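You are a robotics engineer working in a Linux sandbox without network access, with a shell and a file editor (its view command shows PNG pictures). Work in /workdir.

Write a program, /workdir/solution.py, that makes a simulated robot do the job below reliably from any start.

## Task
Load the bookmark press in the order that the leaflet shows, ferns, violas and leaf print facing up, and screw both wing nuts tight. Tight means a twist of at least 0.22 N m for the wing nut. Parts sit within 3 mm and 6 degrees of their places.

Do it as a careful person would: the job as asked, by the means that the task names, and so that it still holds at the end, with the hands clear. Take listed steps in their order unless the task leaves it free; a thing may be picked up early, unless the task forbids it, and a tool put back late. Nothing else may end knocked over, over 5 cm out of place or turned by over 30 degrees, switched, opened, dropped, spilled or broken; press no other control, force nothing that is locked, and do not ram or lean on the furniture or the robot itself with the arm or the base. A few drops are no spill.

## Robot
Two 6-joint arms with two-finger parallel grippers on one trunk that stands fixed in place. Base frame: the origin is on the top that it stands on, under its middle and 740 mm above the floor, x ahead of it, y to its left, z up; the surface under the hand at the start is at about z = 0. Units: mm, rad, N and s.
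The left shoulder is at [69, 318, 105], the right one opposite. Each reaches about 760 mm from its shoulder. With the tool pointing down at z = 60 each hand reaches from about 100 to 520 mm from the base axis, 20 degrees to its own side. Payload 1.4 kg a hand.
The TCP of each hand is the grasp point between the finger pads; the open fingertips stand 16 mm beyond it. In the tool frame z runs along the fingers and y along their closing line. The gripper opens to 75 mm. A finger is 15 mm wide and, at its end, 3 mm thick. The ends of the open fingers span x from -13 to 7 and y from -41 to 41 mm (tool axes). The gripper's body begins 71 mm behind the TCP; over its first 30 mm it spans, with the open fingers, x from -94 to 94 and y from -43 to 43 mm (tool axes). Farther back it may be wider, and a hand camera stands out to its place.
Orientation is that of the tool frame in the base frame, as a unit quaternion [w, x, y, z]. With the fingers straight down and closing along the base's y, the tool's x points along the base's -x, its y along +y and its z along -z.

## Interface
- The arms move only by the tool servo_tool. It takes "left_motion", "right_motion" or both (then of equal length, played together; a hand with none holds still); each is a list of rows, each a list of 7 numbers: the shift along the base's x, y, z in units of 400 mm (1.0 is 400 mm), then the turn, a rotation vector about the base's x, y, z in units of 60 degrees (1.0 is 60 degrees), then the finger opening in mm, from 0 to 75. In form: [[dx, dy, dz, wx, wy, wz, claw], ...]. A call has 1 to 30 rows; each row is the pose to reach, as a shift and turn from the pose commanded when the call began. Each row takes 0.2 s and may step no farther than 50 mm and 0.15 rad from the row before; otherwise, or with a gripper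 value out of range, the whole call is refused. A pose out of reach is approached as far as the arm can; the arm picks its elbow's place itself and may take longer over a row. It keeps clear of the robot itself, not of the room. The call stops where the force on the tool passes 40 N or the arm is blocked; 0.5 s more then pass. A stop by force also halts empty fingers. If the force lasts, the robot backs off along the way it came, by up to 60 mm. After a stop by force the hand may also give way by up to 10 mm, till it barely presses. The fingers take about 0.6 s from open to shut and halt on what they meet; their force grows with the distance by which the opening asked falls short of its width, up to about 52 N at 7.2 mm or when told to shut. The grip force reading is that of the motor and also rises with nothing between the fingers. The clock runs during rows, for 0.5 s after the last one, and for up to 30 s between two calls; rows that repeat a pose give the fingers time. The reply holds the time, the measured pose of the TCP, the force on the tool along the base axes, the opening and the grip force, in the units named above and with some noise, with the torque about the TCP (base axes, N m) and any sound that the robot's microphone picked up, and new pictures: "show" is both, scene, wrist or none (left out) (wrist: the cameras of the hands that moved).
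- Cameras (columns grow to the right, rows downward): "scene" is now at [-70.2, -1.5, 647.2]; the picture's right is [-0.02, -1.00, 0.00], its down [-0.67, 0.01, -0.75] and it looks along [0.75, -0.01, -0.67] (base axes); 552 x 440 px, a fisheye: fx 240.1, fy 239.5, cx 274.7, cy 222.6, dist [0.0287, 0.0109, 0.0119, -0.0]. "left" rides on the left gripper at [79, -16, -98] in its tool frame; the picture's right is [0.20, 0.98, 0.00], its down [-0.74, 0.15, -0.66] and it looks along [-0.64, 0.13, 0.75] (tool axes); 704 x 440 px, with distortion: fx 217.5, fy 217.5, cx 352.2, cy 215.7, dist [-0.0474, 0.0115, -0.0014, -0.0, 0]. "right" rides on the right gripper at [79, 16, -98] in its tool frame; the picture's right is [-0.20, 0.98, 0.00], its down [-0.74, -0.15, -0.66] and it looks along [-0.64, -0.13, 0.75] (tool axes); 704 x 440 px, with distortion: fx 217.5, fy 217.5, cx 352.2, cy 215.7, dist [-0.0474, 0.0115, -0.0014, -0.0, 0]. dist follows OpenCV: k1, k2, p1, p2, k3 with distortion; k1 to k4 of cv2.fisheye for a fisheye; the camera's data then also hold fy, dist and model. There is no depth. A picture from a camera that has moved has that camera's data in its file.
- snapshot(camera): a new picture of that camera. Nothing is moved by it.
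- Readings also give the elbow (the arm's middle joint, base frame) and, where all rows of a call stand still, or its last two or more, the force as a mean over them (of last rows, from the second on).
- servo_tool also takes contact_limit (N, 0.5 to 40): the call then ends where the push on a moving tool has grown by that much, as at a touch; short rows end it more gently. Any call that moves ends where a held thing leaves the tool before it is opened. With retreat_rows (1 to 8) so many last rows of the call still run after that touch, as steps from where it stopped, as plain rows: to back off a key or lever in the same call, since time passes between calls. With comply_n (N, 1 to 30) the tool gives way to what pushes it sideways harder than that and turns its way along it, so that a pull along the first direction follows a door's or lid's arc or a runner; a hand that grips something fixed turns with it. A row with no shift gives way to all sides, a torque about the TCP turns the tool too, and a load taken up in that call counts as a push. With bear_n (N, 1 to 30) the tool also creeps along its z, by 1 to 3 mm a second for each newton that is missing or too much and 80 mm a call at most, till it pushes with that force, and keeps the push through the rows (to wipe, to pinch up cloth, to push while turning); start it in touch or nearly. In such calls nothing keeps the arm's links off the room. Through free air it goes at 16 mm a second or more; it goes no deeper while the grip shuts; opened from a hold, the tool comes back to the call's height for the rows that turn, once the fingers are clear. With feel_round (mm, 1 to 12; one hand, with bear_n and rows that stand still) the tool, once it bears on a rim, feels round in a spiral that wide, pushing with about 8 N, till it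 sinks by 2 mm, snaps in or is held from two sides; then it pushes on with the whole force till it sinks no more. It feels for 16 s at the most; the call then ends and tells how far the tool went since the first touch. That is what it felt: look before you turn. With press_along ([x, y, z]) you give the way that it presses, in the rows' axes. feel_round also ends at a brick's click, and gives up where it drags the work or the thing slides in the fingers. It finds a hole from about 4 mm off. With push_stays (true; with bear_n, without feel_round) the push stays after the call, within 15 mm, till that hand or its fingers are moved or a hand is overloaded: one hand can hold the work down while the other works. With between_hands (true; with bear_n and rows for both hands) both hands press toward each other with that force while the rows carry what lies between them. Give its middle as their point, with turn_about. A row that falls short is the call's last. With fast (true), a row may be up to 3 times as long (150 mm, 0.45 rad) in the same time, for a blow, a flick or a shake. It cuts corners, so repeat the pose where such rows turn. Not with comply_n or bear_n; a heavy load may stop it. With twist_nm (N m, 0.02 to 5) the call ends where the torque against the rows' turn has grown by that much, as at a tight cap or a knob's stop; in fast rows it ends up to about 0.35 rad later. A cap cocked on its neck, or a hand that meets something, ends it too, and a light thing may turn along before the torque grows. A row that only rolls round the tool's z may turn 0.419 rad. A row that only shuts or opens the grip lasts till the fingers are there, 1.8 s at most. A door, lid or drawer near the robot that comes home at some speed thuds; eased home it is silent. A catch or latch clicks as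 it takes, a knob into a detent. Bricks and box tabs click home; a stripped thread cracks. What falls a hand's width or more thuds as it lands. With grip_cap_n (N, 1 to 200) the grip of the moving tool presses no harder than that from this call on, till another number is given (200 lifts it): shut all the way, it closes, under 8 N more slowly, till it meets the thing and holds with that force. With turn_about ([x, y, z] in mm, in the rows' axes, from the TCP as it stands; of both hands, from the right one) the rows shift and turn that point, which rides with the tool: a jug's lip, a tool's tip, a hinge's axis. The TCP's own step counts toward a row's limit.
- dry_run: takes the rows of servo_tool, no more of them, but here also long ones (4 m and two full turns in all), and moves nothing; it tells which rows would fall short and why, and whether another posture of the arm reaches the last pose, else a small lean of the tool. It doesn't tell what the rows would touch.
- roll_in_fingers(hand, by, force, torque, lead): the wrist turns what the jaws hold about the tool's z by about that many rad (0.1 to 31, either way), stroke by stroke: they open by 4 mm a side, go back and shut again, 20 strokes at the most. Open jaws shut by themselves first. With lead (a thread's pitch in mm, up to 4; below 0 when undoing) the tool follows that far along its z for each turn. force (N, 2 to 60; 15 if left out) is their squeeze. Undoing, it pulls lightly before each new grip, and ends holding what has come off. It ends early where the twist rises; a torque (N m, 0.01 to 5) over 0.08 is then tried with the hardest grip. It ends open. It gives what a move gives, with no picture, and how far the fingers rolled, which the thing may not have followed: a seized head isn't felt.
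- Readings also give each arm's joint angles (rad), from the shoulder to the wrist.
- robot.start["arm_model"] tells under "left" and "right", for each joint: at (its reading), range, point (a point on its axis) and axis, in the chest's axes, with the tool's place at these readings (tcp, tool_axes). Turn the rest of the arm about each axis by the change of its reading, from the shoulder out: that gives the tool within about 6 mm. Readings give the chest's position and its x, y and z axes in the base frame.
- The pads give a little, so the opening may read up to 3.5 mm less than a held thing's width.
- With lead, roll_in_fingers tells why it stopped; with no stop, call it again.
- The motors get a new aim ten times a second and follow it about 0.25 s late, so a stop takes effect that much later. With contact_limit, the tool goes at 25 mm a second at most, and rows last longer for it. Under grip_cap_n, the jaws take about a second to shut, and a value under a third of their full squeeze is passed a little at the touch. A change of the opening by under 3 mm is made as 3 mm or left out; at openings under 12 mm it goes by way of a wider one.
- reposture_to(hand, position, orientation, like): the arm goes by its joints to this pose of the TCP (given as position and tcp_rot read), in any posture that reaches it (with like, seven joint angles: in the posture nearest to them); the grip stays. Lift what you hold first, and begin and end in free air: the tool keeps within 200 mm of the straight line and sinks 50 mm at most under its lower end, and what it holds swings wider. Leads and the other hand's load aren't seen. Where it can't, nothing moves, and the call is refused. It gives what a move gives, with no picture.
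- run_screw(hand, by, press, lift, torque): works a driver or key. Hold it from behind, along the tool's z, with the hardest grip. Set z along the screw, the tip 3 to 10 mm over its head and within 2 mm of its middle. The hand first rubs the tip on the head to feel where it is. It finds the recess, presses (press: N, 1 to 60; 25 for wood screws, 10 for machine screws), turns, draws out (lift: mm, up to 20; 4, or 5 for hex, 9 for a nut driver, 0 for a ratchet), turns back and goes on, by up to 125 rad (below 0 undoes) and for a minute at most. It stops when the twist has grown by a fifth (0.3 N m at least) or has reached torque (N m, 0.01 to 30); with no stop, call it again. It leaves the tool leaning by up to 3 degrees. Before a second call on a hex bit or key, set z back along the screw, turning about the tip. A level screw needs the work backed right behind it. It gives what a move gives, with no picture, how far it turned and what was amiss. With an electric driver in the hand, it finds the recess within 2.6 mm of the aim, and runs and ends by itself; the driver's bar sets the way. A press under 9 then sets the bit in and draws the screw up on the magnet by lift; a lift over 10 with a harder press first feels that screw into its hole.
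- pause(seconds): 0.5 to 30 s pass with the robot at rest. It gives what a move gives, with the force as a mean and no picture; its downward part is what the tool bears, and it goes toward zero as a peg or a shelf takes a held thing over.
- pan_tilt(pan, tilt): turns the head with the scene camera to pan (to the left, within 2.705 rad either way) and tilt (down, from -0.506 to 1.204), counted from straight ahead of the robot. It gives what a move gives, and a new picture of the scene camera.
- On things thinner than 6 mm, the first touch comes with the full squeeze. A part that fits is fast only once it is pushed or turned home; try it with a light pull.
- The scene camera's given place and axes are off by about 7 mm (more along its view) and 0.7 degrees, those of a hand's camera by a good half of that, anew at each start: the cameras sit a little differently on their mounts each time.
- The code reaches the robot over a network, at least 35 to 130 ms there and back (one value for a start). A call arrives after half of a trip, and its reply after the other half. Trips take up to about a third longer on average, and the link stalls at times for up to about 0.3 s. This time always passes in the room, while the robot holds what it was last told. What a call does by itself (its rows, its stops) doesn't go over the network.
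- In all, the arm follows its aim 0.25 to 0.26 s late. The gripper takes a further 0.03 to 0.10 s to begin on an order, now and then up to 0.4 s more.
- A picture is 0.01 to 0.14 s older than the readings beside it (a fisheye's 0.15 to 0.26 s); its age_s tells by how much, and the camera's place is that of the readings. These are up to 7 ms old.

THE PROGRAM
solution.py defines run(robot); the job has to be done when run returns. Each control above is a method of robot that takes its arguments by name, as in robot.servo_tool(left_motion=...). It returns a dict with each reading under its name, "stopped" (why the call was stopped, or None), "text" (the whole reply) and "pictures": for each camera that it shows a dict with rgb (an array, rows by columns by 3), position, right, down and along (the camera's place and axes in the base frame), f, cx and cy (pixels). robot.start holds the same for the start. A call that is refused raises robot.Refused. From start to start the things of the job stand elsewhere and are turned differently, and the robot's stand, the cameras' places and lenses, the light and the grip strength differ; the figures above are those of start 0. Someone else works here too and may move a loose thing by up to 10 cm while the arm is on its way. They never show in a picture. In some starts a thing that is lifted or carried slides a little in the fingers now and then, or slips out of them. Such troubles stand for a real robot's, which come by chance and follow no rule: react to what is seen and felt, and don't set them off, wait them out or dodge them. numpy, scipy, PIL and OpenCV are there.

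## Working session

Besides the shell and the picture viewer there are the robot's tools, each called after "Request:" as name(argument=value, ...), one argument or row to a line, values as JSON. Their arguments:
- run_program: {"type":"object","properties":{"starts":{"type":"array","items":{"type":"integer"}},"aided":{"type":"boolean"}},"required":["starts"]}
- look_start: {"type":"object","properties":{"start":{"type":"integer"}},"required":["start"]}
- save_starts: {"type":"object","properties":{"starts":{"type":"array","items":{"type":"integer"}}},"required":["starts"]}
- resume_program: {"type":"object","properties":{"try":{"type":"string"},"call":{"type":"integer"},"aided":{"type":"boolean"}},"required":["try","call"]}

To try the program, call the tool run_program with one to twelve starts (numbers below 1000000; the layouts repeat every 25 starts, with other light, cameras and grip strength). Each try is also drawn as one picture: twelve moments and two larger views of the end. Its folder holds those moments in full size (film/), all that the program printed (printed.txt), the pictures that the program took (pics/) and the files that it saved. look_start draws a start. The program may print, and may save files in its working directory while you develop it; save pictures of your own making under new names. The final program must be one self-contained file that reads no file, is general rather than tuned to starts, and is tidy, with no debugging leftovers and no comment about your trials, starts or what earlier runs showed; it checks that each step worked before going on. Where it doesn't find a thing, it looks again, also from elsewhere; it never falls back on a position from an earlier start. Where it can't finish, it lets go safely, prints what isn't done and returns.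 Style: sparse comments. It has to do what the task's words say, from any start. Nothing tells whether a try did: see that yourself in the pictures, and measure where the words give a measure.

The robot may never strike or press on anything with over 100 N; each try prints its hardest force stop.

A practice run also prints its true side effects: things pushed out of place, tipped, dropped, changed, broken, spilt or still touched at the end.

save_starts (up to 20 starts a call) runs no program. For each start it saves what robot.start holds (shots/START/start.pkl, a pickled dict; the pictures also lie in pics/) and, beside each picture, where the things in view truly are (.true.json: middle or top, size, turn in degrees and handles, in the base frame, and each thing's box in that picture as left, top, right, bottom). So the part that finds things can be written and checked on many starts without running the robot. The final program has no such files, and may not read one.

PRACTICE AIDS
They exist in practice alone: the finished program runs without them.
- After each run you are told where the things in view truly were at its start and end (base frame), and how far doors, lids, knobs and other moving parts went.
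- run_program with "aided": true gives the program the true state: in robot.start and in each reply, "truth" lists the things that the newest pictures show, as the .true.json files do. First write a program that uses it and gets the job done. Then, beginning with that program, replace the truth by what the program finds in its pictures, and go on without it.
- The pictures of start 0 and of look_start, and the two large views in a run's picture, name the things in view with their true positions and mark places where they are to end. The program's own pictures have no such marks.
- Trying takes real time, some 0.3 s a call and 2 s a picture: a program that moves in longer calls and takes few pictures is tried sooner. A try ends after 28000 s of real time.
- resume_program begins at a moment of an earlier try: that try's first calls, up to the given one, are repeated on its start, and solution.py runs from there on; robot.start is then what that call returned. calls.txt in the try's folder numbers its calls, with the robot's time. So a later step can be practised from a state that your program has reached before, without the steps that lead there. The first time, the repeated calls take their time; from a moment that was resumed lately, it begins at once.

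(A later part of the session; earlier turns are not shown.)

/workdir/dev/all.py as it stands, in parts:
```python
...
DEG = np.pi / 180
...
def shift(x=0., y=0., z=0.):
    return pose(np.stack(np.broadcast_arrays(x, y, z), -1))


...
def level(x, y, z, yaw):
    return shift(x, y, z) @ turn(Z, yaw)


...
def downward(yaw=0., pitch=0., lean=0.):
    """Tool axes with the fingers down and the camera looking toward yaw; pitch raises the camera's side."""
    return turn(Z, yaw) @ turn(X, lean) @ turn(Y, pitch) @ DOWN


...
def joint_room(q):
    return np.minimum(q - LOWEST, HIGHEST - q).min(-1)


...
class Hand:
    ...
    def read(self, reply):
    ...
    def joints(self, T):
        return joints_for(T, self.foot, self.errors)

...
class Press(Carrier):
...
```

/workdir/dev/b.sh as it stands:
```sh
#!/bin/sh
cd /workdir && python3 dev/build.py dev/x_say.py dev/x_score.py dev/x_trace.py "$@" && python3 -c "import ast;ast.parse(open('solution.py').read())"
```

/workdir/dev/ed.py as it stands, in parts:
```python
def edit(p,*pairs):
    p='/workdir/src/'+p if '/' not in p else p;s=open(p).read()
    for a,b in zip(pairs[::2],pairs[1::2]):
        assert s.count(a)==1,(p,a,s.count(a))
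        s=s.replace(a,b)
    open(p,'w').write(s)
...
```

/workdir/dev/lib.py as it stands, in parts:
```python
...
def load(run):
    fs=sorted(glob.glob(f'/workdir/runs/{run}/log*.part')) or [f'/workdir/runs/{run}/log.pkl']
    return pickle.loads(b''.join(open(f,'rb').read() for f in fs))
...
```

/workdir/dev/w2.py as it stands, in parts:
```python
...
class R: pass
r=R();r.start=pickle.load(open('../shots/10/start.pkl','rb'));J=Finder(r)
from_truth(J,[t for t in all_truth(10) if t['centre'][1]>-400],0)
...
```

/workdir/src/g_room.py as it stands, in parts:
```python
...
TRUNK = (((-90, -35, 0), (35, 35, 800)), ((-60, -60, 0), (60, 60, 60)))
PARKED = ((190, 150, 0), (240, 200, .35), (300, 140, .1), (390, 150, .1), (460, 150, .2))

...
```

```bash
cd /workdir && cat dev/x_explore.py dev/x_say.py dev/x_score.py dev/x_trace.py dev/tail_log.py dev/ed.py dev/lib.py
```

```text
def run(robot):
    J = Press(robot); J.explore(); say(len(J.overviews), score(J))


D6 = np.array([1, 1, 1, 57.3, 57.3, 57.3]); NOTES = dict(moves=[])
def say(*a):
    f = lambda x: f'{x:.2f}' if isinstance(x, (float, np.floating)) else '[' + ' '.join(f'{v:.1f}' for v in x.ravel()) + ']' if isinstance(x, np.ndarray) else str(x)
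    print(f'#{len(REC.log) - 1}', *map(f, a))
_hand_run = Hand.run
def _logged_run(s, path, *a, **k):
    q0, a0 = s.q.copy(), s.aim.copy(); r = _hand_run(s, path, *a, **k); NOTES['moves'].append((s.name, q0, a0, np.array(path), s.q.copy(), r, bool(s.held))); return r
Hand.run = _logged_run


NAMES = {'bookmark press base': 'base', 'fern blotter': 'fern', 'viola blotter': 'viola', 'corrugated spacer': 'spacer', 'press top board': 'top', 'wing nut board': 'board', 'wide washer': 'washer', 'wing nut': 'nut', 'leaflet': 'leaflet'}
def true_things():
    out = []
    for n, a, r in REC.log:
        for t in r.get('truth') or []:
            if t['name'] in NAMES:
                out = [o for o in out if o['name'] != t['name'] or norm(np.subtract(o['centre'], t['centre'])) > 20] + [t]
    return out
def score(J):
    T = true_things(); s = ''
    for t in J.all(*set(NAMES.values()) - {'leaflet'}):
        m = t.middle(); d = [norm(m[:2] - o['centre'][:2]) for o in T if NAMES[o['name']] == t.kind] or [999]
        s += f' {t.kind[:2]}{min(d):.0f}'
    return s


VERBOSE = False
def hook(cls, name, after=None, before=None):
    f = getattr(cls, name)
    def g(s, *a, **k):
        if before: before(s, *a, **k)
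        r = f(s, *a, **k)
        if after: after(s, r, *a, **k)
        return r
    setattr(cls, name, g)
def note(*a):
    import io, contextlib
    b = io.StringIO()
    with contextlib.redirect_stdout(b): say(*a)
    NOTES.setdefault('lines', []).append(b.getvalue().rstrip())
    with open('trace.txt', 'a') as f: f.write(b.getvalue())
    if VERBOSE: print(b.getvalue().rstrip())
def loud(*a):
    note(*a)
    if not VERBOSE: say(*a)
_tinit = Trouble.__init__
def _ti(s, *a):
    _tinit(s, *a); import sys
    f = sys._getframe(1); names = []
    while f and len(names) < 5:
        if f.f_code.co_name not in ('g', '<genexpr>', '<lambda>'): names.append(f.f_code.co_name)
        f = f.f_back
    (note if 'view_of' in names or 'tour' in names or 'uncover' in names else loud)('TROUBLE', *a, '/'.join(names))
Trouble.__init__ = _ti
def _keep(s, *a, **k):
    global J
    J = s
def _fit(v, t):
    f = v.fits.get(t); return 'none' if f is None else f'{f.score:.2f}/{f.share:.2f}/{v.astray.get(t, -1) if v.sightings else -1:.1f}'
hook(Finder, 'explore', lambda s, r: note('explored', len(s.overviews), score(s)), _keep)
hook(Finder, 'search', lambda s, r, lost, *a: note('found', lost.kind, r.middle()), lambda s, lost, *a: (note if lost.kind == 'nut' and not s.all('rest') else loud)('search', lost.kind))
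hook(Finder, 'take_stock', lambda s, r: (note('stock', len(s.views), score(s)), [note('nut', n.pose[2, :3] * 57.3, apply(n.pose, 5 * Z), sum(n in v.sightings for v in s.views)) for n in s.all('nut')], NOTES.update(stock=[(t.kind, t.pose, t.spread) for t in s.all()], errors=[h.errors for h in s.hands])))
hook(Watch, 'tour', lambda s, r, h, *a: note('tour', h.name, h.calibrated, h.errors[:6] / DEG, h.errors[6:9]))
hook(Finder, 'recognise', lambda s, r, v, t: note('  see', t.kind, bool(r), _fit(v, t), '' if r is None or r is t else 'renewed ' + _fit(v, r), '%.2f' % evidence([v], 'nut', t.pose[None], NUT_BODY).mean() if t.kind == 'nut' else '%.2f' % washer_merit([v], t.pose[None])[0] if t.kind == 'washer' else ''))
hook(Carrier, 'pick_up', lambda s, r, p: note('picked', r, p.hand.gap), lambda s, p: note('pick', p.thing.kind, p.grip.width, p.hand.name, p.cost, p.thing.middle(), tilt_of(p.thing.pose @ p.tool) / DEG, '->', p.goal[:3, 3], tilt_of(p.goal @ p.tool) / DEG))
_inspect = Carrier.inspect
def _ins(s, h):
    g = h.grasp; v = _inspect(s, h); note('  held', v.held.score, log6(inv(g) @ h.grasp) * D6, h.gap, h.force); return v
Carrier.inspect = _ins
hook(Hand, 'creep', lambda s, r, T, *a, **k: note('  creep', r, (s.tool() - T)[2, 3]))
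hook(Carrier, 'set_down', lambda s, r, h, g: note('set down', r.kind, r.pose[2, :3] * 57.3, (r.pose - g)[:3, 3]))
hook(Carrier, 'drag', lambda s, r, t: loud('drag', t.kind, r))
hook(Press, 'move_press', lambda s, r, *a: loud('moved press', log6(inv(s.origin) @ s.base.pose) * D6))
hook(Press, 'thread_on', lambda s, r, *a: note('threaded', log6(inv(s.base.pose) @ r.tool() @ r.grasp) * D6))
hook(Press, 'drop_on', lambda s, r, *a: note('dropped', log6(inv(s.base.pose) @ [t for t in s.things if t.kind != 'base'][-1].pose) * D6))
hook(Press, 'find_nut', lambda s, r, v, side, *a: note('  nut', r, s.nuts[side][0], wrap(s.nuts[side][1] - s._was[1]) / DEG, _fit(v, s.base), log6(inv([t for t in s.things if t.kind == 'base'][-2].pose) @ s.base.pose)[[0, 1, 5]] * D6[[0, 1, 5]], _nut_truth()), lambda s, v, side, *a: setattr(s, '_was', s.nuts[side]))
def _nut_truth():
    return ' '.join(f"T{t['foot_top_z'][0]:.0f}/{t['tilt']}/{t['yaw']:.0f}" for t in (REC.truth or []) if t['name'] == 'wing nut' and t['centre'][2] > 40 or 'base' in t['name'])
def _st0(s, h, *a): s._n = len(s.idle_twists[h]); s._l = len(REC.log)
def _st1(s, r, h, side, tools, width, force, limit=None):
    F = max(x[2][h.name + '_ft_force'][2] for x in REC.log[s._l:])
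    (loud if limit == TIGHT else note)('stroke', r, len(tools), 'gap', REC.log[s._l][2][h.name + '_finger_gap'], 'F', F, *[round(t * 100) for t in s.idle_twists[h][s._n:]])
hook(Press, 'stroke', _st1, _st0)
hook(Hand, 'look', lambda s, r: setattr(r, 'call', len(REC.log) - 1))


# ---- dev only
import pickle, time, traceback
np.set_printoptions(precision=2, suppress=True, linewidth=170)
class Recorder:
    def __init__(s, robot):
        s._r = robot; s.start = robot.start; s.Refused = robot.Refused; s.log = []; s.n = 0; s.truth = robot.start.get('truth'); s.keep('start', {}, robot.start)
    def keep(s, name, args, r):
        if r.get('truth'): s.truth = r['truth']
        r = dict(r); r['pictures'] = {c: dict(p, rgb=cv2.imencode('.png', p['rgb'])[1]) for c, p in r.get('pictures', {}).items()}
        s.log.append((name, args, r))
    def __getattr__(s, name):
        def call(**args):
            try: r = getattr(s._r, name)(**args)
            except s.Refused as e: s.log.append((name, args, dict(refused=str(e), pictures={}))); raise
            s.keep(name, args, r); return r
        return call
_run = run
def run(robot):
    global REC
    rec = REC = Recorder(robot); t = time.process_time()
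    try: _run(rec)
    finally:
        if 'J' in globals(): NOTES['views'] = [(v.call, v.camera, v.tool, v.gap, v.hand.name) for v in J.views]; NOTES['things'] = [(t.kind, t.pose, t.present, t.top) for t in J.things]; NOTES['hands'] = [(h.errors, h.mount) for h in J.hands]
        NOTES['source'] = open('solution.py').read(); data = pickle.dumps((rec.log, NOTES))
        for i in range(0, len(data), 20000000): open(f'log{i // 20000000}.part', 'wb').write(data[i:i + 20000000])
        print('cpu', round(time.process_time() - t), 'MB', __import__('resource').getrusage(0).ru_maxrss // 1024)
def edit(p,*pairs):
    p='/workdir/src/'+p if '/' not in p else p;s=open(p).read()
    for a,b in zip(pairs[::2],pairs[1::2]):
        assert s.count(a)==1,(p,a,s.count(a))
        s=s.replace(a,b)
    open(p,'w').write(s)
def cut(p,a,b,new=''):
    p='/workdir/src/'+p if '/' not in p else p;s=open(p).read();assert s.count(a)==1,(a,s.count(a));i=s.index(a);j=s.index(b,i) if b else len(s)
    open(p,'w').write(s[:i]+new+s[j:])
import glob,pickle,sys,time,json
exec(compile(''.join(open(f).read() for f in sorted(glob.glob('/workdir/src/*.py'))),'/workdir/dev/all.py','exec'))
open('/workdir/dev/all.py','w').write(''.join(open(f).read() for f in sorted(glob.glob('/workdir/src/*.py'))))
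np.set_printoptions(precision=2,suppress=True,linewidth=170)
D6=np.array([1,1,1,57.3,57.3,57.3])
def load(run):
    fs=sorted(glob.glob(f'/workdir/runs/{run}/log*.part')) or [f'/workdir/runs/{run}/log.pkl']
    return pickle.loads(b''.join(open(f,'rb').read() for f in fs))
def picture(log,i,c=None):
    p=log[i][2]['pictures'];p=p[c] if c else list(p.values())[0];return dict(p,rgb=cv2.imdecode(p['rgb'],1))
def wrist(log,notes,i):
    _,camera,tool,gap,name=[v for v in notes['views'] if v[0]==i][0]
    v=View(picture(log,i),camera);v.tool=tool;v.truth=log[i][2].get('truth');v.call=i;v.name=name
    for hull in gripper_hulls(gap): v.hide(tool,hull)
    return v
class Fake:
    def __init__(s,log): s.start=log[0][2]
def cal(n):
    d=pickle.load(open(f'/workdir/dev/cal{n}.pkl','rb'));vs=[]
    for x in d['views']:
        v=View(x['lens'],x['camera']);v.tool=x['tool'];v.open=(x['open']>.5).astype(np.uint8);vs.append(v)
    return d['truth'],d['things'],vs
def zoom(v,T,size,px=300,lines=(),gain=None):
    "virtual pinhole camera aimed at T's origin, covering size mm"
    c=v.camera[:3,3];z=unit(T[:3,3]-c);d=norm(T[:3,3]-c);x=unit(np.cross(z,Z)) if abs(z[2])<.99 else X;y=np.cross(z,x)
    g=(np.arange(px)-px/2+.5)*size/px;P=T[:3,3]+g[None,:,None]*x+g[:,None,None]*y
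    w=v.project(np.eye(4),P.reshape(-1,3)).reshape(px,px,2).astype(np.float32)
    im=cv2.remap(v.rgb(0),w,None,cv2.INTER_CUBIC);im=(im*(gain or 235/np.percentile(im,99.5))).clip(0,255).astype(np.uint8)[...,::-1].copy()
    for L in lines:
        p=apply(T,L)-c;uv=np.c_[p@x,p@y]/(p@z)[:,None]*d*px/size+px/2-.5
        if len(L)>30:
            for q in uv: cv2.circle(im,tuple(q.round().astype(int)),1,(0,255,0),-1)
        else: cv2.polylines(im,[(uv*16).astype(np.int32)],False,(0,255,0),1,cv2.LINE_AA,4)
    return im
def sheet(ims,cols,out='/workdir/a.png'):
    ims=list(ims)
    while len(ims)%cols: ims.append(ims[0]*0)
    cv2.imwrite(out,np.vstack([np.hstack(ims[i:i+cols]) for i in range(0,len(ims),cols)]))
def seen(v,T): return sample(v.open,v.project(T,np.zeros((1,3))))[0]>.99 and (inv(v.camera)@T)[2,3]>20
def wire(lo,hi):
    c=box_corners(lo,hi);return [c[[0,1,3,2,0,4,5,7,6,4]],c[[1,5]],c[[3,7]],c[[2,6]]]
def rectify(v,T,half,px,gain=None):
    g=(np.arange(px)-px/2+.5)*2*half/px;P=np.stack([*np.meshgrid(g,-g),np.zeros((px,px))],-1)
    im=cv2.remap(v.rgb(0),v.project(T,P.reshape(-1,3)).reshape(px,px,2).astype(np.float32),None,cv2.INTER_CUBIC)
    return (im*(gain or 235/np.percentile(im,99.5))).clip(0,255).astype(np.uint8)[...,::-1].copy()
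```

```bash
cd /workdir && python3 - <<'E'
exec(open('dev/ed.py').read())
edit('g_room.py',"PARKED = ((190, 150, 0), (240, 200, .35), (300, 140, .1), (390, 150, .1), (460, 150, .2))","PARKED = ((190, 150, 0), (240, 200, .35), (300, 140, .1), (450, 130, .3), (490, 120, .35))")
exec(open('dev/lib.py').read())
import pickle
st=pickle.load(open('shots/10/start.pkl','rb'))
class R: start=st
J=Press(R())
h=J.hands[0]
for p in PARKED:
    q=h.joints(level(*h.foot[:2],0,0)@shift(p[0],0,p[1])@downward(0,-p[2]));print(p,q/DEG,joint_room(q))
E
dev/b.sh dev/x_explore.py
```

```text
(190, 150, 0) [  0.    -8.04 106.37  81.71  90.     0.  ] 0.10982509468094048
(240, 200, 0.35) [  0.   -13.21  98.78  74.18  90.     0.  ] 0.2412911710754284
(300, 140, 0.1) [ 0.   10.48 88.89 74.77 90.    0.  ] 0.23098480547515732
(450, 130, 0.3) [ 0.   35.65 55.65 71.11 90.    0.  ] 0.2949247501389838
(490, 120, 0.35) [ 0.   44.66 43.05 71.77 90.    0.  ] 0.28346026754187537
```

```bash
cd /workdir && cat src/j_carry.py
```

```text
# ---------------------------------------------------------------- carrying

# Tool poses in a thing's frame, how awkward each is, the fingers' opening, their force and the width that they hold.
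Grip = namedtuple('Grip', 'tools costs opening force width')

# Poses to put a thing in, their costs, the heights above them that it passes, the angle by which
# a tool pose is unfit for them, and the hands that may do it.
Goals = namedtuple('Goals', 'poses costs heights unfit hands')
Plan = namedtuple('Plan', 'cost hand thing grip tool goal')


def wing_grip(tilt=0., end=0., depth=6.5):
    return shift(z=WING_WIDEST) @ turn(X, tilt) @ turn(Z, end + np.pi / 2) @ DOWN @ shift(z=depth - TIP)


def nut_grips():
    """By the tips of the wings, and by the faces of the hub with the fingers short of the wings."""
    end, tilt, roll, less = grid((0, np.pi), np.arange(-175, 181, 5) * DEG, (0, -.15, .15), (0, 1.2, 3))
    depth = np.where(abs(tilt) < .4, 6.5, 4.5) + 19 * abs(np.sin(roll) * np.sin(tilt)) - less
    wings = turn(Z, roll) @ wing_grip(tilt, end, depth), 15 * abs(roll) + less * (1 + less * abs(np.sin(tilt)))
    side, end, pitch = grid((0, np.pi), (0, np.pi), np.arange(-25, 26, 5) * DEG)
    hub = (level(0, 0, HUB_HEIGHT / 2, side + pitch) @ turn(X, np.pi / 2) @ turn(Z, end)
           @ shift(z=-TIP - 1.6 - 3 * abs(pitch)), abs(pitch) / (12 * DEG))
    return [Grip(*wings, 54, 18, WING_SPAN), Grip(*hub, 28, 18, HUB_HEIGHT - .5)]


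@lru_cache(None)
def grips(kind):
    if kind == 'nut':
        return nut_grips()
    if kind == 'washer':
        yaw, pitch, depth = grid(np.arange(24) * 15 * DEG, np.arange(-32, 33, 8) * DEG, (5, 3, 1.6, .8))
        tools = turn(Z, yaw) @ shift(z=-depth) @ downward(0, pitch) @ shift(z=-TIP)
        return [Grip(tools, abs(pitch) / (8 * DEG) + 5 - depth, 36, 12, 22.8)]
    if kind == 'base':
        end, offset, pitch = grid((0, np.pi), (0, 12), np.arange(-16, 17, 4) * DEG)
        tips, costs = turn(Z, end) @ shift(-offset, 0, 7) @ downward(0, pitch), abs(pitch) / (6 * DEG) + offset / 12
    else:
        end, offset, pitch, lean, less = grid((0, np.pi), (-20, 0, 14, 28, 48, 72), np.arange(-24, 25, 6) * DEG,
                                              np.arange(-12, 13, 3) * DEG, (0, 2, 3.7))
        thin = THICKNESS[kind] < 5
        depth = np.where(lean, 5.3, 6.5 if thin else 8) + 25 * abs(np.sin(lean)) - less
        tips = turn(Z, end) @ shift(-offset, 0, -depth) @ downward(0, pitch, lean)
        costs = abs(pitch) / (12 * DEG) + abs(lean) / (3 * DEG) + abs(offset - 20) / (30 if thin else 15) + 1.5 * less
    return [Grip(tips @ shift(z=-TIP), costs, 63, {'top': 25, 'base': 35}.get(kind, 10), 49.6)]


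def tilt_of(tools):
    return np.arccos(np.clip(-tools[..., 2, 2], -1, 1))


def tilt_beyond(limit):
    return lambda tools: tilt_of(tools) - limit * DEG


def rise(tools, opened):
    """How far the tool must rise for its lower finger to keep its height while the fingers open by so much."""
    return abs(tools[..., 2, 1]) * opened / 2


def strain(hand, tools, heights, least=.03):
    """How hard it is for the arm to hold these poses at these heights above them; infinite if it cannot."""
    q = np.array([hand.joints(shift(z=height) @ tools) for height in heights])
    room, folded = joint_room(q).min(0), np.maximum(q[0, ..., 2] - 2.2, 0)
    costs = 12 * np.maximum(.2 - room, 0) + 8 * folded + norm(tools[..., :2, 3] - hand.foot[:2]) / 200 + tilt_of(tools)
    return np.where(room > least, costs, np.inf)


def settled(thing, T):
    """The thing as it comes to rest when it is let go in this pose on the table."""
    if thing.kind != 'nut':
        return thing.at(T, standing(3, 3 if thing.print else .1))
    return Finder.settled_nut(level(*T[:2, 3], 0, yaw_of(T)) if T[2, 2] > .8 else T)


class Carrier(Finder):
    def roomy(self, hand, tools, heights, opening, skip):
        q = hand.joints(np.array([shift(z=height) @ tools for height in heights]))
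        return self.clearance(hand, q, opening, skip, floor=-2.2).min(0) > 2.5

    def placings(self, hand, thing, grip, goals, slack=0.):
        """Plans that put a thing held by one of these grips at one of the goals, the cheapest first."""
        ends = goals.poses[:, None] @ grip.tools
        goal, tool = np.nonzero(goals.unfit(ends) < slack)
        if not len(goal):
            return
        ends = ends[goal, tool]
        totals = grip.costs[tool] + goals.costs[goal] + strain(hand, ends, goals.heights, .005 if slack else .03)
        order, used = np.argsort(totals)[:min(600, np.isfinite(totals).sum())], set()
        skip = [thing] + self.all('base') * bool(thing.kind == 'base' or goals.poses[0, 2, 3] > 40)
        for begin in range(0, len(order), 60):
            batch = order[begin:begin + 60]
            opened = shift(z=10 * slack + rise(ends[batch], grip.opening - grip.width)) @ ends[batch]
            for k in batch[self.roomy(hand, opened, goals.heights, grip.opening, skip)]:
                if goal[k] not in used:
                    used.add(goal[k])
                    yield Plan(totals[k], hand, thing, grip, grip.tools[tool[k]], goals.poses[goal[k]])

    def plans(self, thing, goals, count=1):
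        """The cheapest ways to take the thing and put it at one of the goals."""
        found = []
        for hand, grip in itertools.product(goals.hands, grips(thing.kind)):
            tools = thing.pose @ grip.tools
            costs = np.where(tilt_of(tools) < 52 * DEG, grip.costs + .5 * (not hand.calibrated), np.inf)
            costs[np.isfinite(costs)] += strain(hand, tools[np.isfinite(costs)], (0, 14))
            usable = np.argsort(costs)[:min(900, np.isfinite(costs).sum())]
            usable = usable[self.roomy(hand, tools[usable], (0, 14), grip.opening, [thing])]
            usable = usable[::len(usable) * len(goals.poses) // 60000 + 1]
            grip = grip._replace(tools=grip.tools[usable], costs=costs[usable])
            found += itertools.islice(self.placings(hand, thing, grip, goals), count)
        return sorted(found, key=lambda plan: plan.cost)

    def elbow_room(self, thing, poses):
        """Distance of the thing in these poses from all other things, the robot's feet and the area's border."""
        balls = thing.balls()
        points = apply(poses, balls[:, :3])
        room = [other.distance(points * [1, 1, .2]) for other in self.all() if other is not thing]
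        room += [norm(points[..., :2] - foot[:2]) - 75 for foot in (0 * Z, *(hand.foot for hand in self.hands))]
        return (np.min(room + [self.inside(points) - BORDER + 30], 0) - balls[:, 3]).min(-1)

    def remoteness(self, places):
        """Grows as these places leave the zone in which a hand works with ease."""
        reach = np.min([abs(norm((places - hand.foot)[:, :2]) - 330) + 40 * (not hand.calibrated)
                        for hand in self.hands], 0)
        return (np.maximum(reach - 60, 0) + np.maximum(240 - places[:, 0], 0)) / 30

    def table_goals(self, thing, upright=False):
        """Random free places on the table; a nut rights itself if it is let go leaning a little."""
        x, y, yaw, lean = self.random.uniform((100, -600, -np.pi, -34 * DEG), (560, 600, np.pi, 34 * DEG), (6000, 4)).T
        poses, costs = level(x, y, 0, yaw), 0 * x
        if upright:
            poses, costs = shift(z=HUB_RADIUS * abs(np.sin(lean)) + .3) @ poses @ turn(X, lean), abs(lean) / (15 * DEG)
        elif thing.kind == 'nut':
            poses = shift(z=HUB_RADIUS + .3) @ poses @ turn(X, np.sign(lean) * np.pi / 2) @ shift(z=-HUB_HEIGHT / 2)
        else:
            poses = shift(z=.3 - thing.corners()[:, 2].min()) @ poses
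        room = self.elbow_room(thing, poses)
        costs = costs + np.maximum(40 - room, 0) / 10 + self.remoteness(poses[:, :3, 3])
        good = np.flatnonzero(room > 14)[:700]
        return Goals(poses[good], costs[good], (0, 14), tilt_beyond(64), self.hands)

    def detour(self, thing, goals, stages=2):
        """A plan that sets the thing down where it can be taken on to the goals, after so many stages at most."""
        thing.present, was = False, thing.present
        try:
            for upright in (True, False) if thing.kind == 'nut' and stages > 1 else (thing.kind == 'nut',):
                for plan in self.plans(thing, self.table_goals(thing, upright), 10):
                    moved = settled(thing, plan.goal)
                    if self.plans(moved, goals) if upright or thing.kind != 'nut' else self.detour(moved, goals, 1):
                        return plan
        finally:
            thing.present = was

    def disturb(self, thing, T, doubt):
        """Takes it that the thing now lies about there; a nut may have rolled over and has to be found anew."""
        spread = np.maximum(np.sqrt(np.diag(covariance(thing.spread))), standing(doubt, doubt))
        self.renew(thing, T, spread).present = thing.kind != 'nut'

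    def pick_up(self, plan):
        """Takes the thing, unless a last look shows that it lies too far from where it was planned."""
        hand, thing, grip = plan.hand, plan.thing, plan.grip
        self.calibrate(hand)
        hand.opening, planned = max(grip.opening + 6, 42), thing.pose @ plan.tool
        self.travel(hand, hand.raised(planned, 45), [planned])
        view = self.look(hand)
        thing = self.confirm(view, thing)
        target = thing.pose @ plan.tool
        if view is not hand.last_view:
            self.travel(hand, hand.raised(planned, 45), [planned])
        if norm(log6(inv(planned) @ target) * [1, 1, 1, 30, 30, 30]) > 6:
            return False
        hand.opening = grip.opening
        hand.creep(target, (14, 9, 5, 2, 0))
        hand.grip(0, grip_cap_n=grip.force)
        if abs(hand.gap - grip.width) > 3.5:
            self.disturb(thing, thing.pose, 3)
            raise Trouble(f'the fingers missed the {thing.kind}')
        hand.held, hand.hold, hand.grasp, thing.present = thing, grip, inv(hand.tool()) @ thing.pose, False
        hand.glide(shift(z=14) @ target, hand.raised(target, 45), step=12.)
        self.inspect(hand)
        return True

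    def inspect(self, hand):
        view = self.look(hand)
        if abs(hand.gap - hand.hold.width) > 4:
            raise Trouble(f'the {hand.held.kind} has slipped')
        return view

    def goals_for(self, hand, goals, slack):
        """The goals that suit the thing as it now lies in the fingers, the best first."""
        grip = hand.hold._replace(tools=inv(hand.grasp)[None], costs=np.zeros(1))
        return (plan.goal for plan in self.placings(hand, hand.held, grip, goals, slack))

    def goal_for(self, hand, goals):
        for goal in self.goals_for(hand, goals, 8 * DEG):
            return goal
        raise Trouble(f'the {hand.held.kind} lies awkwardly in the fingers')

    def let_go(self, hand):
        tool, width, growth = hand.aimed(), hand.gap, hand.hold.opening + 2 - hand.gap
        for opened in np.linspace(0, growth, int(rise(tool, growth) / 2.5) + 2)[1:]:
            hand.run([hand.joints(shift(z=rise(tool, opened - 3)) @ tool)], width + opened)
        hand.held, back = None, hand.aimed() @ shift(z=-18)
        back = back if hand.reaches(back, 0) else hand.raised(hand.aimed(), 18)
        hand.glide(back, step=8., rest=0)
        hand.glide(hand.raised(back, 32), opening=max(hand.opening, 42))

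    def set_down(self, hand, goal):
        thing = hand.held
        self.travel(hand, hand.raised(goal @ inv(hand.grasp), 45), [goal @ inv(hand.grasp)])
        self.inspect(hand)
        hand.creep(goal @ inv(hand.grasp), (12, 6, 2.5, 0))
        thing = self.add(settled(thing, goal))
        self.let_go(hand)
        view = self.look(hand)
        return self.search(thing, [thing.middle()], [view]) if thing.kind == 'nut' else self.confirm(view, thing)

    def lay_aside(self, hand, near=None):
        """Sets the held thing down on the table, if it can be at the given pose or near it."""
        uprights = (True, False) if near is None else (near[2, 2] > .8,)
        for upright in uprights if hand.held.kind == 'nut' else (False,):
            goals = self.table_goals(hand.held, upright)
            if near is not None:
                poses = np.concatenate([near[None], goals.poses])
                goals = goals._replace(poses=poses, costs=np.r_[-2, goals.costs] + norm(poses - near)[:, :3].sum(1) / 50)
            for goal in self.goals_for(hand, goals, 2 * DEG):
                return self.set_down(hand, goal)
        raise Trouble(f'there is no place for the {hand.held.kind}')

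    def drags(self, thing):
        """Hand, first tool pose and stroke of ways to draw the thing nearer with shut fingers, the best first."""
        level_frame = level(*thing.middle()[:2], 0, yaw_of(thing.pose))
        heading, yaw, lean, back, length = grid(np.arange(4) * 90 * DEG, np.arange(12) * 30 * DEG,
                                                np.arange(0, 43, 6) * DEG, (6, 10, 15), (45, 75))
        ways = (level_frame @ turn(Z, heading))[:, :3, 0]
        corners = apply(thing.pose, thing.corners())
        behind = (ways @ (thing.middle() - corners).T).max(1) + back
        tips = (thing.middle() - behind[:, None] * ways) * [1, 1, 0] + max(thing.middle()[2] - 5, 2) * Z
        strokes = (length + back)[:, None] * ways
        points = apply(thing.pose, thing.balls()[:, :3]) + .7 * strokes[:, None]
        blocked = np.min([other.distance(points).min(1) for other in self.all() if other is not thing], 0) < 1
        found = []
        for hand in self.hands:
            out = unit((thing.middle() - hand.foot) * [1, 1, 0])
            tools = pose(tips, rot(np.outer(lean, np.cross(out, Z)))) @ downward(yaw) @ shift(z=-TIP)
            costs = (strain(hand, tools, (0, 14)) + strain(hand, pose(strokes) @ tools, (0,)) + strokes @ out / 8
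                     + 2 * lean + back / 5 + np.where(blocked | (strokes @ out > -20), np.inf, 0))
            best = np.argsort(costs)[:min(300, np.isfinite(costs).sum())]
            best = best[self.roomy(hand, tools[best], (0, 8), 2, ())]
            for share in (.5, 1):
                best = best[self.roomy(hand, pose(share * strokes[best]) @ tools[best], (0,), 2, [thing])]
            found += [(costs[k], hand, inv(thing.pose) @ tools[k], strokes[k], length[k]) for k in best[:1]]
        return sorted(found, key=lambda drag: drag[0])

    def drag(self, thing):
        for _, hand, tool, stroke, length in self.drags(thing):
            self.calibrate(hand)
            hand.opening, planned = 40., thing.pose @ tool
            self.travel(hand, hand.raised(planned, 45), [planned])
            view = self.look(hand)
            thing = self.confirm(view, thing)
            if view is hand.last_view and norm((thing.pose @ tool - planned)[:3, 3]) < 6:
                hand.grip(0, grip_cap_n=10)
                hand.creep(thing.pose @ tool, (14, 9, 5, 2, 0), [(0, 0, TIP)])
                self.disturb(thing, pose(length * unit(stroke)) @ thing.pose, 8)
                hand.nudge(stroke, 6.)
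                hand.glide(pose(8 * Z - 4 * unit(stroke)) @ hand.aimed(), hand.raised(hand.aimed(), 45))
                hand.grip(60)
            return True
        return False

    def fetch(self, kind, goals):
        """Takes a thing in a hand that can put it at one of the goals, by way of the table if need be."""
        for _ in range(9):
            self.gather(kind)
            things = self.all(kind)
            direct = sorted((plan for thing in things for plan in self.plans(thing, goals())), key=lambda p: p.cost)
            if direct:
                if self.pick_up(direct[0]):
                    return direct[0].hand
                continue
            detours = sorted(filter(None, (self.detour(thing, goals()) for thing in things)), key=lambda p: p.cost)
            if detours:
                if self.pick_up(detours[0]):
                    self.lay_aside(detours[0].hand, detours[0].goal)
            elif not any(self.drag(thing) for thing in things):
                break
        raise Trouble(f'the {kind} cannot be taken')
```

```bash
cd /workdir && cat src/k_press.py
```

```text
# ---------------------------------------------------------------- loading the press

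LAYERS = ('fern', 'spacer', 'viola', 'spacer', 'top')
APPROACH = (7, 5.3, 3.8, 2.7, 2, 1.6, 1.3, 1, .8, .6)
SWEEP = 200 * DEG
STRADDLE = 58.
IDLE, BEARING, TIGHT = .06, .07, .28


def holes_of(kind):
    """The middles of a thing's holes on its underside."""
    if kind in THICKNESS:
        return np.array([(-STUD_X, 0, -THICKNESS[kind]), (STUD_X, 0, -THICKNESS[kind])])
    return np.array([(0, 0, -WASHER_THICK if kind == 'washer' else 0.)])


def turned_beyond(wanted, limit, tools):
    return norm(log6(inv(wanted) @ tools)[..., 3:]) - limit * DEG


class Press(Carrier):
    def __init__(self, robot):
        super().__init__(robot)
        self.nuts, self.origin, self.idle_twists = {}, None, {hand: [IDLE] * 5 for hand in self.hands}

    @property
    def base(self):
        self.gather('base')
        return self.all('base')[0]

    def touched(self, layer=None):
        """Takes it that the press may have shifted a little, and adds a layer to its model."""
        base = self.renew(self.base, self.base.pose, standing(2, 1))
        if layer:
            base.top, base.print = base.top + THICKNESS[layer], layer
        base.model, base.boxes = press_edges(base.top, tuple(self.nuts)), press_boxes(base.top, self.nuts)

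    def stud(self, side):
        return self.base.pose @ shift(side * STUD_X)

    def workable(self, hand, tools, force, spare=0.):
        """At which of these poses over the press the hand can bear down with this force, with so much to spare."""
        good = np.isfinite(strain(hand, tools, (0, 20), .01 + spare / 300))
        good &= joint_room(hand.pressing(tools, force)) > spare / 300
        good[good] = self.clearance(hand, hand.joints(tools[good]), STRADDLE, self.all('base', *LAYERS)) > spare
        return good

    def sweep(self, hand, frame, side, spare=0.):
        """Length and clockwise end of the widest range through which the hand can turn a nut on this stud."""
        yaws = np.arange(72) * 5 * DEG
        good = self.workable(hand, frame @ level(side * STUD_X, 0, 47, yaws) @ wing_grip(), 25, spare)
        runs = [np.argmin(np.r_[np.roll(good, -k), False]) - 1 for k in range(len(yaws))]
        length = max(runs) * 5 * DEG
        return length, yaws[np.argmax(runs)] + max(length - SWEEP, 0) / 2

    def turners(self, frame, side, spare=0.):
        return [hand for hand in self.hands if self.sweep(hand, frame, side, spare)[0] > SWEEP + (spare - 6) * DEG]

    def turner(self, side):
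        """The hand that is to turn the nut on this stud, and the yaw at which its strokes end."""
        for spare in (25, 12, 5, 0):
            for hand in self.turners(self.base.pose, side, spare):
                return hand, self.sweep(hand, self.base.pose, side, spare)[1]
        raise Trouble('no hand can turn the nut')

    def move_press(self, poses, costs):
        goals = Goals(poses, costs, (0, 14), tilt_beyond(20), self.hands)
        hand = self.fetch('base', lambda: goals)
        self.set_down(hand, self.goal_for(hand, goals))

    def place_press(self, sides=(1, -1), spare=8.):
        """Moves the press a little if it stands where no hand can turn one of the nuts."""
        for _ in range(3):
            base = self.base
            if all(self.turners(base.pose, side, spare) for side in sides):
                return
            moves = self.random.normal(size=(3000, 3)) * self.random.uniform(.2, 1, (3000, 1)) * [80, 80, .7]
            poses = level(*(base.pose[:2, 3] + moves[:, :2]).T, .3, yaw_of(base.pose) + moves[:, 2])
            room = self.elbow_room(base, poses)
            costs = norm(moves / [20, 20, .2]) + np.maximum(25 - room, 0) / 8
            good = (k for k in np.argsort(costs)[::2] if room[k] > 8
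                    and all(self.turners(poses[k], side, 16) for side in sides))
            good = list(itertools.islice(good, 12))
            if good:
                self.origin = base.pose if self.origin is None else self.origin
                self.move_press(poses[good], costs[good])
        raise Trouble('the press cannot be brought within reach')

    def return_press(self):
        if self.origin is not None:
            moved = log6(inv(self.origin) @ self.base.pose)
            if norm(moved[:2]) > 42 or abs(wrap(moved[5], np.pi)) > 25 * DEG:
                flip = np.pi * (abs(moved[5]) > np.pi / 2)
                poses = self.origin @ level(*grid((0, -15, 15), (0, -15, 15), (.3,), (flip, flip - .15, flip + .15)))
                good = self.elbow_room(self.base, poses) > 3
                if good.any():
                    self.move_press(poses[good], norm(poses[good, :2, 3] - self.origin[:2, 3]) / 10)

    def over_studs(self, kind, side=0):
        """The poses in which a thing's holes meet the tops of the studs."""
        base, hands, unfit = self.base, self.hands, tilt_beyond(28)
        if kind == 'nut':
            hand, last = self.turner(side)
            hands, yaws = [hand], last + np.array([np.pi, 0])
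            unfit = partial(turned_beyond, self.nut_tool(side, 0, yaws[0]), 3)
        else:
            yaws = np.arange(0, 2 * np.pi, np.pi if kind in LAYERS else 15 * DEG)
        poses = base.pose @ level(side * STUD_X, 0, STUD_TOP - holes_of(kind)[0, 2], yaws)
        return Goals(poses, 0 * yaws, (base.top + 4 - STUD_TOP if kind in LAYERS else -6, 14), unfit, hands)

    def view_press(self, hand, over):
        """Looks at the studs past the held thing, from close to where it is to go."""
        base = self.base
        moves = shift(*grid((-30, 0, 30), (-70, -50, -35, 35, 50, 70), (15, 28)))
        tools = base.pose @ moves @ inv(base.pose) @ over
        q = hand.joints(tools)
        marks = apply(base.pose, [(x, 0, z) for x in (-STUD_X, STUD_X) for z in (base.top + 3, STUD_TOP)]
                      + [(x, y, base.top) for x in (-100, -40, 40, 100) for y in (-25, 25)])
        merit = self.in_sight(hand, tools, marks) @ np.r_[[2] * 4, [1] * 8] - norm(moves[:, :3, 3]) / 30
        merit -= 99 * ((joint_room(q) < .02) | (self.clearance(hand, q, hand.gap, loaded=True) < 8))
        self.travel(hand, tools[np.argmax(merit)], [over])
        view = self.inspect(hand)
        self.confirm(view, base)
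        return view is hand.last_view and norm(log6(inv(base.pose) @ self.base.pose) * [1, 1, 1, 80, 80, 80]) < 8

    def thread_on(self, kind, side=0):
        """Fetches a thing and brings its holes a little way down over the studs."""
        goals, holes = partial(self.over_studs, kind, side), holes_of(kind)
        hand = self.fetch(kind, goals)
        for _ in range(5):
            goal = inv(self.base.pose) @ self.goal_for(hand, goals())
            if not self.view_press(hand, self.base.pose @ goal @ inv(hand.grasp)):
                continue
            over = self.base.pose @ goal @ inv(hand.grasp)
            hand.creep(over, APPROACH, apply(hand.grasp, holes), early=3)
            hand.nudge(((over - hand.tool())[2, 3] - (5 if kind == 'nut' else 6.5)) * Z, 2.)
            self.inspect(hand)
            sunk = STUD_TOP - apply(inv(self.base.pose) @ hand.tool() @ hand.grasp, holes)[:, 2].max()
            if sunk > (1.5 if kind == 'nut' else 3):
                return hand
            hand.nudge(20 * Z)
            self.touched()
        raise Trouble(f'the {kind} does not go onto the studs')

    def drop_on(self, hand, height):
        """Lets the held thing slide down the studs and checks that it lies at this height."""
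        held = inv(self.base.pose) @ hand.tool() @ hand.grasp
        turned = yaw_of(held) if hand.held.kind == 'washer' else np.pi * (held[0, 0] < 0)
        place = self.base.pose @ level(STUD_X * round(held[0, 3] / STUD_X), 0, height, turned)
        thing = self.add(hand.held.at(place, spread_of(1, 2, 1.5, .7, .7)))
        self.let_go(hand)
        self.touched()
        thing = self.confirm(self.look(hand), thing)
        off = apply(thing.pose, holes_of(thing.kind))[:, None] - apply(place, holes_of(thing.kind))
        if norm(off).min(1).max() > 3:
            raise Trouble(f'the {thing.kind} does not lie in its place')
        thing.present = False
        self.loose[thing.kind] -= 1

    def lay(self, kind):
        hand = self.thread_on(kind)
        low = np.vstack([grid((-6, 6), (-25, 25), (TIP,)).T, apply(hand.grasp, holes_of(kind))])
        hand.nudge((self.base.top + 2.5 - apply(inv(self.base.pose) @ hand.tool(), low)[:, 2].min()) * Z, 6.)
        self.drop_on(hand, self.base.top + THICKNESS[kind])
        self.touched(kind)

    def add_washer(self, side):
        self.drop_on(self.thread_on('washer', side), self.base.top + WASHER_THICK)

    def nut_tool(self, side, height, yaw):
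        return self.stud(side) @ level(0, 0, height, yaw) @ wing_grip()

    def start_nut(self, side):
        """Sets a nut on the stud and gives it its first half turn."""
        hand = self.thread_on('nut', side)
        nut = inv(self.base.pose) @ hand.tool() @ hand.grasp
        stud, shares = self.stud(side), np.linspace(0, 1, 30)
        turns = stud @ level(0, 0, -1.6 * shares, -np.pi * shares) @ inv(stud)
        hand.held, self.nuts[side] = None, (nut[2, 3] - PITCH / 2, yaw_of(nut))
        self.loose['nut'] -= 1
        hand.run(hand.paced(hand.joints(turns @ hand.aimed()), 20))
        hand.grip(58)

    def find_nut(self, view, side, turns=(0, -.5, .5)):
        """Measures the height and turn of the nut on this stud; tells whether it is there."""
        (height, yaw), stud = self.nuts[side], self.stud(side)
        spread = spread_of(1 if self.base in view.sightings else 3, 1.5, 1, 1, 12)
        fits = [locate(view, nut_edges, stud @ level(0, 0, height, yaw + turned), spread) for turned in turns]
        merits = [fit.score + evidence([view], 'nut', fit.pose[None], NUT_BODY).mean() for fit in fits]
        nut = inv(stud) @ fits[np.argmax(merits)].pose
        if max(merits) < .8:
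            return False
        self.nuts[side] = min(nut[2, 3], height + .2), yaw_of(nut)
        if self.base not in view.sightings:
            self.renew(self.base, self.base.pose @ shift(*nut[:2, 3]), standing(3, 3))
        return True

    def check_nut(self, side):
        """Finds the press anew, and forgets the nut on this stud if it is not there."""
        views = []
        for _ in range(3):
            views.append(self.view_of(apply(self.stud(side), STUD_TOP * Z), 50., unlike=views))
            self.confirm(views[-1], self.base)
            if self.find_nut(views[-1], side, np.arange(6) * 30 * DEG):
                return
        del self.nuts[side]
        self.loose['nut'] += 1
        self.touched()

    def straddle(self, hand, side, target):
        """Brings the open fingers to this pose about the nut."""
        stud, hand.opening = self.stud(side), STRADDLE
        begin, end = inv(stud) @ hand.aimed(), inv(stud) @ target
        if norm((end - begin)[:3, 3]) > 30:
            self.travel(hand, hand.raised(target, 30), [target])
            hand.glide(shift(z=22) @ target, target, step=10.)
        else:
            rolled = hand.aim[5] - hand.joints(target)[5]
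            angle = rolled + wrap(yaw_of(end) - yaw_of(begin) - rolled)
            shares = np.linspace(0, 1, int(abs(angle) / .13) + 3)[1:]
            hand.run(hand.joints(stud @ turn(Z, shares * angle) @ between(begin, turn(Z, -angle) @ end, shares)))

    def twist(self, hand, side):
        """The twist about the stud, beyond what the joints' friction shows while the nut runs freely."""
        readings = self.idle_twists[hand]
        readings.append((hand.torque + np.cross((hand.tool() - self.stud(side))[:3, 3] / 1000, hand.force))[2])
        return readings[-1] - np.median(readings)

    def stroke(self, hand, side, tools, width, force, limit=None):
        """Grips the nut and turns it along these tool poses, bearing down so that the press stays put.

        With a limit it goes step by step and stops at that twist. Tells whether the nut has resisted.
        """
        begin = hand.tool()
        hand.grip(0, grip_cap_n=200)
        if abs(hand.gap - width) > 4:
            raise Trouble('the fingers missed the wings')
        path, twists = hand.pressing(tools, force), [0.] * 8
        hand.run(np.linspace(hand.aim, path[0], 4)[1:], rest=0)
        if limit:
            for q in path[1:]:
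                hand.run([q], rest=0)
                twists.append(self.twist(hand, side))
                resists = max(twists[-1] - .07, min(twists[-2:]), 1.15 * np.mean(twists[-8:])) > limit
                if resists:
                    break
        else:
            resists = not hand.run(path[1:], may_stop=True, twist_nm=.15)
        turned, stud = wrap(yaw_of(inv(begin) @ hand.tool()) - 1) + 1, self.stud(side)
        self.nuts[side] = np.subtract(self.nuts[side], (turned * PITCH / (2 * np.pi), turned))
        eased = stud @ turn(Z, 2 * DEG * resists - turned) @ inv(stud) @ tools[0]
        hand.run([hand.pressing(eased, share * force) for share in (1, .6, .3, 0)], rest=0)
        hand.grip(STRADDLE)
        return resists

    def run_down(self, hand, side, last):
        """Turns the nut by the tips of its wings till it begins to bear."""
        for _ in range(24):
            for looked in (False, True):
                height, yaw = self.nuts[side]
                yaw = last + .2 + (yaw - last - .2) % np.pi
                self.straddle(hand, side, self.nut_tool(side, height, yaw))
                if not looked:
                    self.watch_nut(hand, side)
            near = height < self.base.top + WASHER_THICK + 2.5
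            yaws = np.linspace(yaw, last, int((yaw - last) / .12) + 2)
            tools = self.nut_tool(side, height - (yaw - yaws) * PITCH / (2 * np.pi), yaws)
            if self.stroke(hand, side, tools, WING_SPAN, 15, BEARING if near else None):
                return
        raise Trouble('the nut does not run down')

    def watch_nut(self, hand, side):
        self.touched()
        view = self.look(hand)
        self.recognise(view, self.base)
        if not self.find_nut(view, side):
            raise Trouble('the nut is not on its stud')

    def tighten(self, hand, side):
        """Twists the nut by the faces of one wing, which cannot slip; the inner wing steadies the press best."""
        self.watch_nut(hand, side)
        height, yaw = self.nuts[side]
        if height > self.base.top + WASHER_THICK + 2.5:
            return False
        wing, end = grid((0, np.pi), (0, np.pi))[..., None]
        tools = (self.stud(side) @ level(0, 0, self.base.top + WASHER_THICK, yaw + wing - np.arange(18) * 2 * DEG)
                 @ level(11.3, 0, HUB_HEIGHT + 2, end) @ DOWN @ shift(z=-TIP))
        steps = np.cumprod(self.workable(hand, tools, 34), 1).sum(1)
        best = np.argmax(np.minimum(steps, 14) - 3 * side * np.cos(yaw + wing[:, 0] - .3))
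        if steps[best] < 4:
            raise Trouble('the wings are out of reach')
        self.straddle(hand, side, tools[best, 0])
        return self.stroke(hand, side, tools[best, :steps[best]], WING_THICK - 1, 34, TIGHT)

    def screw(self, side):
        if side in self.nuts:
            self.check_nut(side)
        self.place_press([side], 3.)
        if side not in self.nuts:
            self.start_nut(side)
        hand, last = self.turner(side)
        for _ in range(6):
            self.run_down(hand, side, last)
            if self.tighten(hand, side) or self.tighten(hand, side):
                hand.glide(shift(z=24) @ hand.aimed(), hand.raised(hand.aimed(), 45))
                return
        raise Trouble('the nut does not get tight')

    def recover(self):
        """Lifts the hands clear after trouble and sets down what they still hold."""
        for hand in self.hands:
            if hand.held:
                hand.grip(0, may_stop=True)
                if abs(hand.gap - hand.hold.width) > 4:
                    self.add(hand.held.at(hand.tool() @ hand.grasp, standing(10, 10))).present = False
                    hand.held = None
            if self.free(hand, hand.aim) < 8:
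                if not hand.held:
                    hand.grip(hand.gap + 16, may_stop=True)
                hand.glide(shift(z=14) @ hand.aimed(), hand.raised(hand.aimed(), 50), step=10., may_stop=True)
            if hand.held:
                self.lay_aside(hand)

    def attempt(self, step, tries=5):
        """Runs the step till it has worked; returns what went wrong if it never did."""
        for _ in range(tries):
            try:
                return step()
            except Trouble as trouble:
                last = trouble
            with suppress(Trouble):
                self.recover()
        return last

    def withdraw(self):
        for hand in self.hands:
            with suppress(Trouble):
                if hand.held:
                    lowest = apply(hand.tool() @ hand.grasp, hand.held.corners())[:, 2].min()
                    hand.nudge(-lowest * Z, contact_limit=6, may_stop=True)
                    self.let_go(hand)
            with suppress(Trouble):
                spots = self.parking(hand)
                if len(spots):
                    self.drive(hand, spots[np.argmin(norm(spots - hand.q))])


def run(robot):
    press = Press(robot)
    steps = [('find the parts', press.take_stock), ('bring the press within reach', press.place_press)]
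    steps += [(f'lay on the {kind}', partial(press.lay, kind)) for kind in LAYERS]
    steps += [('put on a washer', partial(press.add_washer, side)) for side in (1, -1)]
    steps += [('screw a wing nut tight', partial(press.screw, side)) for side in (1, -1)]
    steps += [('put the press back', press.return_press)]
    for done, (_, step) in enumerate(steps):
        trouble = press.attempt(step)
        if trouble:
            print(f"Stopped because {trouble}. Not done: {', '.join(name for name, _ in steps[done:])}.")
            break
    else:
        print('The press is loaded and both wing nuts are tight.')
    press.withdraw()
```

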